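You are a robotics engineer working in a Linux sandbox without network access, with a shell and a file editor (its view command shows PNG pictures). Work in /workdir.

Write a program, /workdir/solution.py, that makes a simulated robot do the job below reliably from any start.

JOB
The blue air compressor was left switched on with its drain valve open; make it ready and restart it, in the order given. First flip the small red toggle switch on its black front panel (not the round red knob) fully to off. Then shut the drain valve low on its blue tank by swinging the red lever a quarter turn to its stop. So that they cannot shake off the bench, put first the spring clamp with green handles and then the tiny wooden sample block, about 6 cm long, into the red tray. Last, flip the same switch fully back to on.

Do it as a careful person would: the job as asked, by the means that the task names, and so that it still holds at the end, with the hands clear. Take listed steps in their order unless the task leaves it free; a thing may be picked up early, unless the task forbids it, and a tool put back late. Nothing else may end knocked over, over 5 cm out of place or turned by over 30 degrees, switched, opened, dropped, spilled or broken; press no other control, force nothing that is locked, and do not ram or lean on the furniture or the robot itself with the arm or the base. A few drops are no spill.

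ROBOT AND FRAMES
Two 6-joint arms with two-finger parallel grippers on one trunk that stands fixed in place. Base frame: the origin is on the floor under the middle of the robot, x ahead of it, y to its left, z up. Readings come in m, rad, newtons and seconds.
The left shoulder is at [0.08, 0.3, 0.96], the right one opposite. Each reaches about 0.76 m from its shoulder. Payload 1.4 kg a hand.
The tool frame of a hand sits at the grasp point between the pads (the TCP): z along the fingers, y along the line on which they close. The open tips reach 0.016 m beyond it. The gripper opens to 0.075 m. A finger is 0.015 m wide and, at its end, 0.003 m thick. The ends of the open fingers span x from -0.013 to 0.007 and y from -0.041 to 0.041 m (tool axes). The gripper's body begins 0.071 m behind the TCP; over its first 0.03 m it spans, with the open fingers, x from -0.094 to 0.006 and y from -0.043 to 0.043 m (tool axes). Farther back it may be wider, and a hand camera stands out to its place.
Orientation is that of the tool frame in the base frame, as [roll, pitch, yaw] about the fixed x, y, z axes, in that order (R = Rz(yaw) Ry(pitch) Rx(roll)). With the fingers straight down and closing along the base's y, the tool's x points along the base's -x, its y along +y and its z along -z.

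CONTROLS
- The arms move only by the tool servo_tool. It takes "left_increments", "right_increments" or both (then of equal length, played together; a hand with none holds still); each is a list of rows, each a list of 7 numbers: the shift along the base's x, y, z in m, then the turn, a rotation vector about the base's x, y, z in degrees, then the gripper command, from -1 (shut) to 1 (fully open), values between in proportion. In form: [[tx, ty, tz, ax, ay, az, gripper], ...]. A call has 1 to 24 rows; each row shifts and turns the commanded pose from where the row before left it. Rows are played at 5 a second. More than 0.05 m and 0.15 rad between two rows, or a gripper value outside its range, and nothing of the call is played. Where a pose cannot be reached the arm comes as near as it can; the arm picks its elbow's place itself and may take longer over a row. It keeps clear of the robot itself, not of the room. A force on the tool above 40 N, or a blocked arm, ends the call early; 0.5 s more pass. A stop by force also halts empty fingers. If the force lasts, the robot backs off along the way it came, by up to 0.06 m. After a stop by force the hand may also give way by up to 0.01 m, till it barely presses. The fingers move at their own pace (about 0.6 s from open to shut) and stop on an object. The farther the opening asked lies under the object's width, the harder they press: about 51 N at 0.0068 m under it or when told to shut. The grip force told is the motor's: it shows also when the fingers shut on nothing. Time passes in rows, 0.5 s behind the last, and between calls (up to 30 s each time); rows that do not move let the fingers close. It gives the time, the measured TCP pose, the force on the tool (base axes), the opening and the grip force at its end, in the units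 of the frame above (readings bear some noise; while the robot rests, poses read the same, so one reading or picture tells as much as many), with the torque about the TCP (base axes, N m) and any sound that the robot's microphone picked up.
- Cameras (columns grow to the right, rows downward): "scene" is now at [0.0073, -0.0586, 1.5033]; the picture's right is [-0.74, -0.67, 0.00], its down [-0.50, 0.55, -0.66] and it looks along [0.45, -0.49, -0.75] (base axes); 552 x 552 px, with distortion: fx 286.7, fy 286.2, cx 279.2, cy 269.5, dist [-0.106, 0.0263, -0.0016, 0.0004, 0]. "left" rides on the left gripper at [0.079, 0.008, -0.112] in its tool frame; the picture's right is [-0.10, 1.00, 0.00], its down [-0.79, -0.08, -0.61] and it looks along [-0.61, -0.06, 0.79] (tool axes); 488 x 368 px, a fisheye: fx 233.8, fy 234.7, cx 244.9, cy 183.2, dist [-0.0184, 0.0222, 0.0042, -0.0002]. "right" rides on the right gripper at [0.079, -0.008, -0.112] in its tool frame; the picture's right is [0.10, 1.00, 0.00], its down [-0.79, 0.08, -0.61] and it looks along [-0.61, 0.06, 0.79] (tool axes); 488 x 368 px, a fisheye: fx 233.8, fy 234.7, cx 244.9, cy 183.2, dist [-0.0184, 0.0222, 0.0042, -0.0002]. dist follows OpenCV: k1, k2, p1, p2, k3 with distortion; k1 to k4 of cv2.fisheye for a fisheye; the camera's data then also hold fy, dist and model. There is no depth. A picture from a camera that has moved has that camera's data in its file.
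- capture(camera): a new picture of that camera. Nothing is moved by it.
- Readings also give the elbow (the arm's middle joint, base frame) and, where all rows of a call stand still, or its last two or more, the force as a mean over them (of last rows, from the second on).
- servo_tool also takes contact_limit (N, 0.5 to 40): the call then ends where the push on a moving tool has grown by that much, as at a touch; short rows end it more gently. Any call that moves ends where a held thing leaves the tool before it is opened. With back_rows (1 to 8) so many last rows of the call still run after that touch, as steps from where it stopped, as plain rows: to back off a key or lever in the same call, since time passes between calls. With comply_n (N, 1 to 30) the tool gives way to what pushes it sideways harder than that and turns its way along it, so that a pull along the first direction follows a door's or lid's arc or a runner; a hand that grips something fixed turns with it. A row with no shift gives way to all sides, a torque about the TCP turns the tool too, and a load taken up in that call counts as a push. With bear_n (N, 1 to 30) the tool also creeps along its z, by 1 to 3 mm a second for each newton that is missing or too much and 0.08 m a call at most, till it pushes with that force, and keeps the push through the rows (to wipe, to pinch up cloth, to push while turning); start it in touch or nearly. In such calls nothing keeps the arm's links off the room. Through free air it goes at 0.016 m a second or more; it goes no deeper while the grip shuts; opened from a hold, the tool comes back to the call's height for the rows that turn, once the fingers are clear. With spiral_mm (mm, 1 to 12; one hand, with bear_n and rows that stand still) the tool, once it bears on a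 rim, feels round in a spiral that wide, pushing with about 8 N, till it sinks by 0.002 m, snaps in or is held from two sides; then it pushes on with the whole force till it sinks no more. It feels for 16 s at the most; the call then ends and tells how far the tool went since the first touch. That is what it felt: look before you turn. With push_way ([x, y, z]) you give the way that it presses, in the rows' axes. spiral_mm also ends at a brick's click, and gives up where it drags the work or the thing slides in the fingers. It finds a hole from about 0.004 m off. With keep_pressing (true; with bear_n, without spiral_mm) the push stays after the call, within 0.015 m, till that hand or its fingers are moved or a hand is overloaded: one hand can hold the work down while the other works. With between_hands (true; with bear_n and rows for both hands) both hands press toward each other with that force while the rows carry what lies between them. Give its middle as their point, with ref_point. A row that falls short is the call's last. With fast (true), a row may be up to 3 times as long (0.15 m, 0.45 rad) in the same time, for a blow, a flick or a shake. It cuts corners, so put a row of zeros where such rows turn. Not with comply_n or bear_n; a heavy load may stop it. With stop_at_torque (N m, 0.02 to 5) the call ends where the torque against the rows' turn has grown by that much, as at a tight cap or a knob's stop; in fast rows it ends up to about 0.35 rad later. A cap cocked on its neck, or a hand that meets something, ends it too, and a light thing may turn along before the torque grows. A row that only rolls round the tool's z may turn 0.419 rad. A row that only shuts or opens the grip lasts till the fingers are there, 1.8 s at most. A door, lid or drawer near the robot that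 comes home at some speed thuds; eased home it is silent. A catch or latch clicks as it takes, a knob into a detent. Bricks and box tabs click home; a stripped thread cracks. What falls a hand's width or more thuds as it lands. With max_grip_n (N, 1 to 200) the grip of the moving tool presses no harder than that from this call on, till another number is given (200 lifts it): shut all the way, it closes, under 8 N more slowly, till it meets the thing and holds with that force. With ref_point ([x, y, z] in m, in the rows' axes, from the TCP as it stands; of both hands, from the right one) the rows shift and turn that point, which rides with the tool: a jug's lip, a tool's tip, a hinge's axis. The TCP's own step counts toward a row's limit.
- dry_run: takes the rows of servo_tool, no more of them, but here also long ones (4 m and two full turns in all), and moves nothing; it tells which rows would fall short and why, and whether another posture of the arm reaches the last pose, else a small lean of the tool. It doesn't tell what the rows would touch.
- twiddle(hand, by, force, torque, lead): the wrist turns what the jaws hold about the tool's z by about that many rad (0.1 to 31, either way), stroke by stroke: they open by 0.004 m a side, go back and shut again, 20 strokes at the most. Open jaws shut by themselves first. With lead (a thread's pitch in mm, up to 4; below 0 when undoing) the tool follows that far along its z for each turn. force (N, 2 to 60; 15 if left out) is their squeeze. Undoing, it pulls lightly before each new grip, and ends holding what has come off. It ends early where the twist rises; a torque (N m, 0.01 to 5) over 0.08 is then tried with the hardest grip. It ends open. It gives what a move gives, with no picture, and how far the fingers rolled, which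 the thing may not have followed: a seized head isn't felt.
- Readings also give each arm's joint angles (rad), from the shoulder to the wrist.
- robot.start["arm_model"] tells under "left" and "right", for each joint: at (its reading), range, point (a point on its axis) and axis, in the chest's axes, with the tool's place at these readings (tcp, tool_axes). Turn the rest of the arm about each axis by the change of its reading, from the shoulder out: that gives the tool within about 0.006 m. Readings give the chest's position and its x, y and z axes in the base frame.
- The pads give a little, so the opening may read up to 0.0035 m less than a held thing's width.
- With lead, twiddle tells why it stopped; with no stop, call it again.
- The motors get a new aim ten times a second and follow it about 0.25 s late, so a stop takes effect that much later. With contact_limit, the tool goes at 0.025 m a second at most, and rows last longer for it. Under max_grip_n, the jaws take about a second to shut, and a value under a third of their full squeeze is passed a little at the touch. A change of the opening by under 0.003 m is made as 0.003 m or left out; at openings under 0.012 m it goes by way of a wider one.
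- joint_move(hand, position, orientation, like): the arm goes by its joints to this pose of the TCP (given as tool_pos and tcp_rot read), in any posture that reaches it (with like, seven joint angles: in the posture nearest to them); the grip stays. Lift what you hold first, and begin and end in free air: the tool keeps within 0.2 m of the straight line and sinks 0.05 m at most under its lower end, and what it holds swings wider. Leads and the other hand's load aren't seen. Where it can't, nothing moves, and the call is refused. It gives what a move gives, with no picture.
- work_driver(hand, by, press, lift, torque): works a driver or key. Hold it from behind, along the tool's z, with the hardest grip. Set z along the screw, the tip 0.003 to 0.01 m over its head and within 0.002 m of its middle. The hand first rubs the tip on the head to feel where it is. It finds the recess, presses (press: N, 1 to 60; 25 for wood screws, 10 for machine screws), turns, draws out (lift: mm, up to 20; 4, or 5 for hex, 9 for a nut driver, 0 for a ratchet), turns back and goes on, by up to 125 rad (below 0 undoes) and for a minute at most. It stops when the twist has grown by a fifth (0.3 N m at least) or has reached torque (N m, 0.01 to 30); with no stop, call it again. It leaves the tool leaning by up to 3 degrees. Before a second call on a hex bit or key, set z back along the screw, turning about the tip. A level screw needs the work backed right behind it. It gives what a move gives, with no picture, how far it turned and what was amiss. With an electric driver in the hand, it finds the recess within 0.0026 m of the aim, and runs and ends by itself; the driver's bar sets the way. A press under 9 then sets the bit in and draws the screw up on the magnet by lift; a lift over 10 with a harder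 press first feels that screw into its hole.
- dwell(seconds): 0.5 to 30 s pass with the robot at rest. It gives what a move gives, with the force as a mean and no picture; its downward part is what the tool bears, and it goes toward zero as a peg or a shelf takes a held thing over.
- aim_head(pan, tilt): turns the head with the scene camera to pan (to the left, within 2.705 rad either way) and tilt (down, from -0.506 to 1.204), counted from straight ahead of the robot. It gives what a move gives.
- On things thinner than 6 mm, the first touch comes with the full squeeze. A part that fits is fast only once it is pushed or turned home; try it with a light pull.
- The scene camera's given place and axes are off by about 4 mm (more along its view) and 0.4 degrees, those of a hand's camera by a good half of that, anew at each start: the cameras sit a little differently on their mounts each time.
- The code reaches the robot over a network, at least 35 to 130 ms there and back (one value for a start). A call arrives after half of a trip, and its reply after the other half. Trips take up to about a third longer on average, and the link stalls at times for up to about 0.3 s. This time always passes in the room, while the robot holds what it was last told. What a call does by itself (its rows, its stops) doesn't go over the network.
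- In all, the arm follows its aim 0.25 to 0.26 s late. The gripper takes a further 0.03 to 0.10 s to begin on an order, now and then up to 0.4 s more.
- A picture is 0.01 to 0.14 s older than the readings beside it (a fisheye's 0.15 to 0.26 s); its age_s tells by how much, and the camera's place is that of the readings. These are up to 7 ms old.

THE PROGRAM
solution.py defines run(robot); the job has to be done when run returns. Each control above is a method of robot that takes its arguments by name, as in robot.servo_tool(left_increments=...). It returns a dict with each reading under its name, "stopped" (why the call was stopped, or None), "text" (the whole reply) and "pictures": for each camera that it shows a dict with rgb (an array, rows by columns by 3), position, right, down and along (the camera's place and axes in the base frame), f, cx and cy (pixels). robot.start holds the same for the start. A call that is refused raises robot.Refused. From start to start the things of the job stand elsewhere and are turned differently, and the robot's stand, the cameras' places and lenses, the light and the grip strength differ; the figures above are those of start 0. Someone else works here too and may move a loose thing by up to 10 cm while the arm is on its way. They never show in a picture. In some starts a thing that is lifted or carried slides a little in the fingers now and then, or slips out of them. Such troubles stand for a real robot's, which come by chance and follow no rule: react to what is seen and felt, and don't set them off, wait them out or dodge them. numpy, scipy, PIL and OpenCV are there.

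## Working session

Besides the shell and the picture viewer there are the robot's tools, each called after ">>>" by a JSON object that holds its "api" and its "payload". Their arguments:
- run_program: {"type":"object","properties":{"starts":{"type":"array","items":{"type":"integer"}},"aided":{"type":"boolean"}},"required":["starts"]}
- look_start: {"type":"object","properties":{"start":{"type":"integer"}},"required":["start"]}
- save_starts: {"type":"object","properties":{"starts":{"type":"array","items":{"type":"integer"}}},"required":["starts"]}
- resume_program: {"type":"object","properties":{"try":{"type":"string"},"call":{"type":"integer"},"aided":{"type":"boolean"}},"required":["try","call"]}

Start 0 reads:
t: 0.0
left_tool_pos: [0.3974, 0.3003, 0.8851]
left_tcp_rot: [3.134, 0.002, 3.133]
left_ft_force: [0.1, 0.0, 0.1]
left_torque: [-0.01, -0.02, 0.01]
left_width: 0.0749
left_gripper_force: 0.1
left_joint angles: [0.003, 0.466, 0.0, 1.627, 1.045, 1.578, -0.005]
left_elbow: [0.1992, 0.3, 1.1961]
right_tool_pos: [0.3079, -0.3002, 0.885]
right_tcp_rot: [3.136, 0.01, -3.141]
right_ft_force: [0.0, -0.7, -0.3]
right_torque: [0.0, 0.0, 0.02]
right_width: 0.0749
right_gripper_force: 0.1
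right_joint angles: [-0.003, 0.138, 0.0, 2.063, 0.93, 1.566, -0.003]
right_elbow: [0.1161, -0.2999, 1.2221]
chest position: [0.0001, 0.0, 0.9599]
chest axes: [[1.0, 0.0, 0.0], [0.0, 1.0, 0.0], [0.0, 0.0, 1.0]]
head pan, tilt: [-0.833, 0.845]
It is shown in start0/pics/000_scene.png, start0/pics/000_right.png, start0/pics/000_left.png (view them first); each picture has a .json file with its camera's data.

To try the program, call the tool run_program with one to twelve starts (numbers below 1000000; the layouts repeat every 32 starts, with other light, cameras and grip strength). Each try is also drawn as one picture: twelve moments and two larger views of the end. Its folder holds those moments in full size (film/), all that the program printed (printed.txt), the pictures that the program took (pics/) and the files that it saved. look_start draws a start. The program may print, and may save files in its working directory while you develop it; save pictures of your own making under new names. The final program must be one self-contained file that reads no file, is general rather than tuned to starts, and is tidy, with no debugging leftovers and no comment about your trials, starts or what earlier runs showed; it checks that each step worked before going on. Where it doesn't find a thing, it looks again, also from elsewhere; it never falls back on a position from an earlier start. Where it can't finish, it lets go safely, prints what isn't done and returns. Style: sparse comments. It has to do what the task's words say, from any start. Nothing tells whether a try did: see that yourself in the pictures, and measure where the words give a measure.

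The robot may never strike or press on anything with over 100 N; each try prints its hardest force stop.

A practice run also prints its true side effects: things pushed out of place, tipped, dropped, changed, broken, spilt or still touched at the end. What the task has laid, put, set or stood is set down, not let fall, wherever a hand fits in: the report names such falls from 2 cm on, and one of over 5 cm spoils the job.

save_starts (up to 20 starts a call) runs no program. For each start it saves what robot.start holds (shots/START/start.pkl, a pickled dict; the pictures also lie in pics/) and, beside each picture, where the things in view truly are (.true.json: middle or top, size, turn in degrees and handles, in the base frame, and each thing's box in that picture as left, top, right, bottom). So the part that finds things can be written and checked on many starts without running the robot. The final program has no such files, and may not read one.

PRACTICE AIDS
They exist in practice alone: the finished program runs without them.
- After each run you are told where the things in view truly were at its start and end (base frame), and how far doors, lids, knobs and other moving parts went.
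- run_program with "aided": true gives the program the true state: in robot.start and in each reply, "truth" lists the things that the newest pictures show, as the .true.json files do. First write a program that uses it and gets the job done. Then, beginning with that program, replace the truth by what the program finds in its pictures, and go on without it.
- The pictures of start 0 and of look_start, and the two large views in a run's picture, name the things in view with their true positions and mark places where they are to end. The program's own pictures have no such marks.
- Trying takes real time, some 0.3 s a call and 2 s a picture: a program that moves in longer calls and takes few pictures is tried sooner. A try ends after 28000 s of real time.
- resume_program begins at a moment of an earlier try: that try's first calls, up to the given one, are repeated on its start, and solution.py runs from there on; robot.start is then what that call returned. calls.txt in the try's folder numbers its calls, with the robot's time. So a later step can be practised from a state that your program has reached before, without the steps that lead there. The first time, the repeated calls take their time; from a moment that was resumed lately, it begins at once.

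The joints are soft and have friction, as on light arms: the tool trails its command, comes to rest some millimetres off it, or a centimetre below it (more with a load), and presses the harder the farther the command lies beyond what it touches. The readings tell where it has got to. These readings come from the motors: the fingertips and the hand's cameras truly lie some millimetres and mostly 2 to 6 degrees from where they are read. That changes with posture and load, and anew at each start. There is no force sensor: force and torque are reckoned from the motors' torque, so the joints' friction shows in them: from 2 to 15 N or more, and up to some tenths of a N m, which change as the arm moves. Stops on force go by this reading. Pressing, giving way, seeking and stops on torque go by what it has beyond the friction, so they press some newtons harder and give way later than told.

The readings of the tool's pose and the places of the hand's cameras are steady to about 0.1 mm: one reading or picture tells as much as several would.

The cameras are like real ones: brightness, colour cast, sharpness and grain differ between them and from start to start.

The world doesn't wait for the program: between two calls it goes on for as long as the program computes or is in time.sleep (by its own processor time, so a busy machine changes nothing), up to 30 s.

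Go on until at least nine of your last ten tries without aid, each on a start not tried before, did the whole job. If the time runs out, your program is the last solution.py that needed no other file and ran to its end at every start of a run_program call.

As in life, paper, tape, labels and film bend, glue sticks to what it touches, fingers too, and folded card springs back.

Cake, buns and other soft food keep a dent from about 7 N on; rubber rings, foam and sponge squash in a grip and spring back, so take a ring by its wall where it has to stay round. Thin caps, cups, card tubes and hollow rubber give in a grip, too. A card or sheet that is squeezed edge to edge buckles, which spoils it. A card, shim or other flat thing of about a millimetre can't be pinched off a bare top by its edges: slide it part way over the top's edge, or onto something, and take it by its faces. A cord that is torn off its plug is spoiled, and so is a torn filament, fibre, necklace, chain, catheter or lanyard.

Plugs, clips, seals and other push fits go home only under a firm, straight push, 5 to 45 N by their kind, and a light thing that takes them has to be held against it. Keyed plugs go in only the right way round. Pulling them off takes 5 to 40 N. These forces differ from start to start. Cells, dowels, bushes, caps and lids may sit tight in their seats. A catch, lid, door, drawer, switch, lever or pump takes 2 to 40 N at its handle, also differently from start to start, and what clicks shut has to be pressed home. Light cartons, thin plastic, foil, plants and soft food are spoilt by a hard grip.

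```bash
cd /workdir; ls -laR . | head -50; cat start0/pics/*.json; python3 -c "import cv2, scipy, numpy; print(cv2.__version__, scipy.__version__, numpy.__version__)"; nproc; free -g
```

```text
.:
total 16
drwxr-xr-x  4 agent agent 4096 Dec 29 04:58 .
drwxr-xr-x 22 root  root  4096 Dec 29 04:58 ..
drwxr-xr-x  2 agent agent 4096 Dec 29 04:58 pics
drwxr-xr-x  3 agent agent 4096 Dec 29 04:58 start0

./pics:
total 8
drwxr-xr-x 2 agent agent 4096 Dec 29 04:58 .
drwxr-xr-x 4 agent agent 4096 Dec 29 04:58 ..

./start0:
total 12
drwxr-xr-x 3 agent agent 4096 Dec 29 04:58 .
drwxr-xr-x 4 agent agent 4096 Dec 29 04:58 ..
drwxr-xr-x 2 agent agent 4096 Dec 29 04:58 pics

./start0/pics:
total 968
drwxr-xr-x 2 agent agent   4096 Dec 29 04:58 .
drwxr-xr-x 3 agent agent   4096 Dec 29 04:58 ..
-rw-r--r-- 1 agent agent    274 Jan  1  1970 000_left.json
-rw-r--r-- 1 agent agent 277770 Jan  1  1970 000_left.png
-rw-r--r-- 1 agent agent    276 Jan  1  1970 000_right.json
-rw-r--r-- 1 agent agent 261813 Jan  1  1970 000_right.png
-rw-r--r-- 1 agent agent    278 Jan  1  1970 000_scene.json
-rw-r--r-- 1 agent agent 426454 Jan  1  1970 000_scene.png
{"position": [0.3181, 0.3087, 0.9969], "right": [0.1057, 0.9944, 0.0072], "down": [0.7856, -0.0879, 0.6125], "along": [0.6097, -0.0591, -0.7904], "f": 233.8, "cx": 244.9, "cy": 183.2, "fy": 234.7, "dist": [-0.0184, 0.0222, 0.0042, -0.0002], "model": "fisheye", "age_s": 0.2}{"position": [0.2271, -0.3082, 0.9956], "right": [-0.0988, 0.9951, 0.0033], "down": [0.7809, 0.0755, 0.6201], "along": [0.6168, 0.0638, -0.7846], "f": 233.8, "cx": 244.9, "cy": 183.2, "fy": 234.7, "dist": [-0.0184, 0.0222, 0.0042, -0.0002], "model": "fisheye", "age_s": 0.243}{"position": [0.0073, -0.0586, 1.5033], "right": [-0.7395, -0.6732, 0.0], "down": [-0.5038, 0.5534, -0.6633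], "along": [0.4465, -0.4905, -0.7483], "f": 286.7, "cx": 279.2, "cy": 269.5, "fy": 286.2, "dist": [-0.106, 0.0263, -0.0016, 0.0004, 0], "model": "radial", "age_s": 0.024}4.12.0 1.16.1 2.3.5
2
               total        used        free      shared  buff/cache   available
Mem:               3           0           3           0           0           3
Swap:              0           0           0
```

View /workdir/start0/pics/000_scene.png

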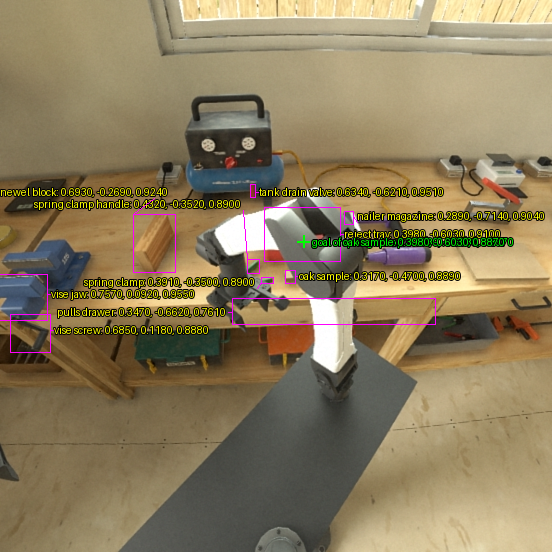

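View /workdir/start0/pics/000_right.png

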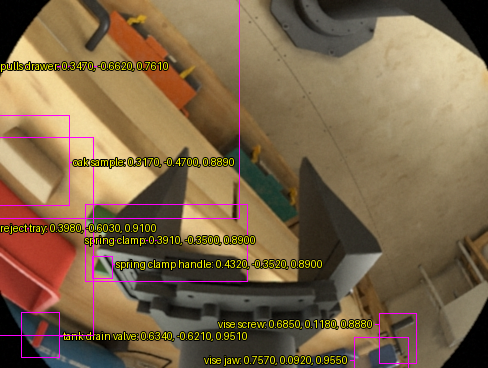

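View /workdir/start0/pics/000_left.png

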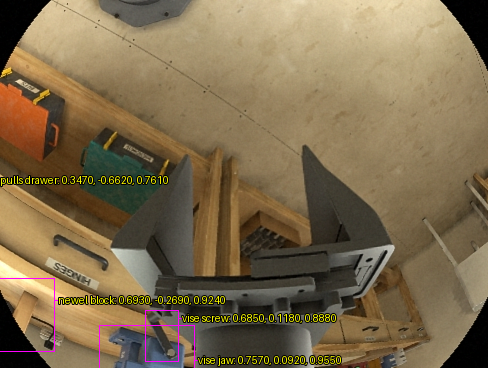

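>>> {"api": "save_starts", "payload": {"starts": [0,1,2,3,4,5,6,7,8,9,10,11,12,13,14,15]}}

```text
shots/0: start.pkl, pics/000_scene.true.json, pics/000_right.true.json, pics/000_left.true.json
shots/1: start.pkl, pics/000_scene.true.json, pics/000_right.true.json, pics/000_left.true.json
shots/2: start.pkl, pics/000_scene.true.json, pics/000_right.true.json, pics/000_left.true.json
shots/3: start.pkl, pics/000_scene.true.json, pics/000_right.true.json, pics/000_left.true.json
shots/4: start.pkl, pics/000_scene.true.json, pics/000_right.true.json, pics/000_left.true.json
shots/5: start.pkl, pics/000_scene.true.json, pics/000_right.true.json, pics/000_left.true.json
shots/6: start.pkl, pics/000_scene.true.json, pics/000_right.true.json, pics/000_left.true.json
shots/7: start.pkl, pics/000_scene.true.json, pics/000_right.true.json, pics/000_left.true.json
shots/8: start.pkl, pics/000_scene.true.json, pics/000_right.true.json, pics/000_left.true.json
shots/9: start.pkl, pics/000_scene.true.json, pics/000_right.true.json, pics/000_left.true.json
shots/10: start.pkl, pics/000_scene.true.json, pics/000_right.true.json, pics/000_left.true.json
shots/11: start.pkl, pics/000_scene.true.json, pics/000_right.true.json, pics/000_left.true.json
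shots/12: start.pkl, pics/000_scene.true.json, pics/000_right.true.json, pics/000_left.true.json
shots/13: start.pkl, pics/000_scene.true.json, pics/000_right.true.json, pics/000_left.true.json
shots/14: start.pkl, pics/000_scene.true.json, pics/000_right.true.json, pics/000_left.true.json
shots/15: start.pkl, pics/000_scene.true.json, pics/000_right.true.json, pics/000_left.true.json
```

>>> {"api": "save_starts", "payload": {"starts": [16,17,18,19,20,21,22,23,24,25,26,27,28,29,30,31]}}

```text
shots/16: start.pkl, pics/000_scene.true.json, pics/000_right.true.json, pics/000_left.true.json
shots/17: start.pkl, pics/000_scene.true.json, pics/000_right.true.json, pics/000_left.true.json
shots/18: start.pkl, pics/000_scene.true.json, pics/000_right.true.json, pics/000_left.true.json
shots/19: start.pkl, pics/000_scene.true.json, pics/000_right.true.json, pics/000_left.true.json
shots/20: start.pkl, pics/000_scene.true.json, pics/000_right.true.json, pics/000_left.true.json
shots/21: start.pkl, pics/000_scene.true.json, pics/000_right.true.json, pics/000_left.true.json
shots/22: start.pkl, pics/000_scene.true.json, pics/000_right.true.json, pics/000_left.true.json
shots/23: start.pkl, pics/000_scene.true.json, pics/000_right.true.json, pics/000_left.true.json
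shots/24: start.pkl, pics/000_scene.true.json, pics/000_right.true.json, pics/000_left.true.json
shots/25: start.pkl, pics/000_scene.true.json, pics/000_right.true.json, pics/000_left.true.json
shots/26: start.pkl, pics/000_scene.true.json, pics/000_right.true.json, pics/000_left.true.json
shots/27: start.pkl, pics/000_scene.true.json, pics/000_right.true.json, pics/000_left.true.json
shots/28: start.pkl, pics/000_scene.true.json, pics/000_right.true.json, pics/000_left.true.json
shots/29: start.pkl, pics/000_scene.true.json, pics/000_right.true.json, pics/000_left.true.json
shots/30: start.pkl, pics/000_scene.true.json, pics/000_right.true.json, pics/000_left.true.json
shots/31: start.pkl, pics/000_scene.true.json, pics/000_right.true.json, pics/000_left.true.json
```

```bash
cd /workdir; ls -R shots/0; cat shots/0/pics/000_scene.true.json; echo; python3 -c "
import pickle
s=pickle.load(open('shots/0/start.pkl','rb'))
for k,v in s.items():
    if k=='pictures':
        for c,p in v.items(): print(c,{a:(b if a!='rgb' else b.shape) for a,b in p.items()})
    else: print(k,':',v)
"
```

```text
shots/0:
pics
start.pkl

shots/0/pics:
000_left.json
000_left.png
000_left.true.json
000_right.json
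000_right.png
000_right.true.json
000_scene.json
000_scene.png
000_scene.true.json
{"time_s": 0.0, "things": [{"name": "tank drain valve", "centre": [0.634, -0.621, 0.951], "handles": [[0.634, -0.62, 0.964]], "moves": "turns", "axis": [-0.71, 0.71, 0.0], "pivot": [0.636, -0.622, 0.932], "now": 90.0, "shut_open": [0.0, 90.0], "box": [250, 184, 255, 197]}, {"name": "spring clamp", "centre": [0.391, -0.35, 0.89], "size": [0.149, 0.044, 0.02], "yaw": 75.0, "tilt": 0, "foot_top_z": [0.88, 0.9], "box": [261, 277, 273, 283]}, {"name": "reject tray", "centre": [0.398, -0.603, 0.91], "size": [0.24, 0.17, 0.06], "yaw": 45.0, "tilt": 0, "foot_top_z": [0.88, 0.94], "box": [264, 207, 340, 261]}, {"name": "oak sample", "centre": [0.317, -0.47, 0.889], "size": [0.06, 0.03, 0.019], "yaw": 48.0, "tilt": 0, "foot_top_z": [0.88, 0.899], "box": [285, 270, 295, 283]}, {"name": "spring clamp handle", "centre": [0.432, -0.352, 0.89], "handles": [[0.432, -0.415, 0.89]], "moves": "turns", "axis": [0.0, 0.0, -1.0], "pivot": [0.416, -0.344, 0.89], "now": -0.0, "shut_open": [0.0, 38.0], "box": [247, 259, 259, 273]}, {"name": "vise screw", "centre": [0.685, 0.118, 0.888], "handles": [[0.666, 0.122, 0.874]], "moves": "turns", "axis": [-0.71, 0.71, 0.0], "pivot": [0.725, 0.124, 0.93], "now": 3547.5, "shut_open": [0.0, 7200.0], "box": [10, 314, 50, 352]}, {"name": "pulls drawer", "centre": [0.347, -0.662, 0.761], "handles": [[0.174, -0.489, 0.778]], "moves": "slides", "axis": [-0.71, 0.71, 0.0], "now": 0.0, "shut_open": [0.0, 0.328], "box": [232, 298, 435, 324]}, {"name": "newel block", "centre": [0.693, -0.269, 0.924], "size": [0.16, 0.038, 0.089], "yaw": -55.0, "tilt": 0, "foot_top_z": [0.88, 0.969], "box": [133, 214, 175, 272]}, {"name": "nailer magazine", "centre": [0.289, -0.714, 0.904], "handles":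 [[0.35, -0.774, 0.906]], "moves": "slides", "axis": [0.71, -0.71, 0.0], "now": 0.0, "shut_open": [0.0, 0.11], "box": [344, 211, 353, 224]}, {"name": "vise jaw", "centre": [0.757, 0.092, 0.955], "moves": "slides", "axis": [-0.71, 0.71, 0.0], "now": 0.0493, "shut_open": [0.0, 0.1], "box": [-12, 274, 47, 320]}]}
stopped : None
text : t: 0.0
left_tool_pos: [0.3974, 0.3003, 0.8851]
left_tcp_rot: [3.134, 0.002, 3.133]
left_ft_force: [0.1, 0.0, 0.1]
left_torque: [-0.01, -0.02, 0.01]
left_width: 0.0749
left_gripper_force: 0.1
left_joint angles: [0.003, 0.466, 0.0, 1.627, 1.045, 1.578, -0.005]
left_elbow: [0.1992, 0.3, 1.1961]
right_tool_pos: [0.3079, -0.3002, 0.885]
right_tcp_rot: [3.136, 0.01, -3.141]
right_ft_force: [0.0, -0.7, -0.3]
right_torque: [0.0, 0.0, 0.02]
right_width: 0.0749
right_gripper_force: 0.1
right_joint angles: [-0.003, 0.138, 0.0, 2.063, 0.93, 1.566, -0.003]
right_elbow: [0.1161, -0.2999, 1.2221]
chest position: [0.0001, 0.0, 0.9599]
chest axes: [[1.0, 0.0, 0.0], [0.0, 1.0, 0.0], [0.0, 0.0, 1.0]]
head pan, tilt: [-0.833, 0.845]
t : 0.0
left_tool_pos : [0.3974, 0.3003, 0.8851]
left_tcp_rot : [3.134, 0.002, 3.133]
left_ft_force : [0.1, 0.0, 0.1]
left_torque : [-0.01, -0.02, 0.01]
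left_width : 0.0749
left_gripper_force : 0.1
left_joint angles : [0.003, 0.466, 0.0, 1.627, 1.045, 1.578, -0.005]
left_elbow : [0.1992, 0.3, 1.1961]
right_tool_pos : [0.3079, -0.3002, 0.885]
right_tcp_rot : [3.136, 0.01, -3.141]
right_ft_force : [0.0, -0.7, -0.3]
right_torque : [0.0, 0.0, 0.02]
right_width : 0.0749
right_gripper_force : 0.1
right_joint angles : [-0.003, 0.138, 0.0, 2.063, 0.93, 1.566, -0.003]
right_elbow : [0.1161, -0.2999, 1.2221]
chest position : [0.0001, 0.0, 0.9599]
chest axes : [[1.0, 0.0, 0.0], [0.0, 1.0, 0.0], [0.0, 0.0, 1.0]]
head pan, tilt : [-0.833, 0.845]
scene {'position': array([ 0.0073, -0.0586,  1.5033]), 'right': array([-0.7395, -0.6732,  0.    ]), 'down': array([-0.5038,  0.5534, -0.6633]), 'along': array([ 0.4465, -0.4905, -0.7483]), 'f': 286.7, 'cx': 279.2, 'cy': 269.5, 'fy': 286.2, 'dist': array([-0.106 ,  0.0263, -0.0016,  0.0004,  0.    ]), 'model': 'radial', 'age_s': 0.024, 'rgb': (552, 552, 3)}
right {'position': array([ 0.2271, -0.3082,  0.9956]), 'right': array([-0.0988,  0.9951,  0.0033]), 'down': array([0.7809, 0.0755, 0.6201]), 'along': array([ 0.6168,  0.0638, -0.7846]), 'f': 233.8, 'cx': 244.9, 'cy': 183.2, 'fy': 234.7, 'dist': array([-0.0184,  0.0222,  0.0042, -0.0002]), 'model': 'fisheye', 'age_s': 0.243, 'rgb': (368, 488, 3)}
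left {'position': array([0.3181, 0.3087, 0.9969]), 'right': array([0.1057, 0.9944, 0.0072]), 'down': array([ 0.7856, -0.0879,  0.6125]), 'along': array([ 0.6097, -0.0591, -0.7904]), 'f': 233.8, 'cx': 244.9, 'cy': 183.2, 'fy': 234.7, 'dist': array([-0.0184,  0.0222,  0.0042, -0.0002]), 'model': 'fisheye', 'age_s': 0.2, 'rgb': (368, 488, 3)}
arm_model : {'left': {'at': [0.00332, 0.46688, 0.0, 1.62717, 1.04615, 1.57813, -0.00541], 'range': [[-2.58309, 3.01942], [-1.53589, 2.05949], [0.0, 0.0], [0.03491, 3.05433], [-1.53589, 1.53589], [0.03491, 3.10669], [-2.05949, 2.05949]], 'point': [[0.06, 0.3, -0.0409], [0.08, 0.2999, 0.0], [0.08, 0.2999, 0.0], [0.1988, 0.2995, 0.2358], [0.441, 0.2987, 0.1653], [0.4806, 0.2986, 0.0914], [0.4412, 0.299, 0.056]], 'axis': [[0.0, 0.0, -1.0], [0.0033, 1.0, 0.0], [0.0, 0.0, 0.0], [0.0033, 1.0, 0.0], [0.0033, 1.0, 0.0], [1.0, -0.0033, 0.0015], [-0.0015, -0.0074, 1.0]], 'slides': [False, False, False, False, False, False, False], 'tcp': [0.3974, 0.3003, -0.075], 'tool_axes': [[-1.0, 0.0088, -0.0014], [0.0088, 0.9999, 0.0074], [0.0015, 0.0074, -1.0]]}, 'right': {'at': [-0.00349, 0.13753, 0.0, 2.06315, 0.93078, 1.56591, -0.00436], 'range': [[-2.58309, 3.01942], [-1.53589, 2.05949], [0.0, 0.0], [0.03491, 3.05433], [-1.53589, 1.53589], [0.03491, 3.10669], [-2.05949, 2.05949]], 'point': [[0.06, -0.3, -0.0409], [0.08, -0.3, 0.0], [0.08, -0.3, 0.0], [0.1162, -0.3002, 0.2615], [0.3495, -0.301, 0.1656], [0.3898, -0.3011, 0.092], [0.3506, -0.3008, 0.0563]], 'axis': [[0.0, 0.0, 1.0], [0.0035, 1.0, 0.0], [0.0, 0.0, 0.0], [0.0035, 1.0, 0.0], [0.0035, 1.0, 0.0], [-0.9999, 0.0035, -0.01], [0.01, 0.0049, -0.9999]], 'slides': [False, False, False, False, False, False, False], 'tcp': [0.3079, -0.3002, -0.0751], 'tool_axes': [[-1.0, -0.0009, -0.01], [-0.0009, 1.0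, 0.0049], [0.01, 0.0049, -0.9999]]}}
```

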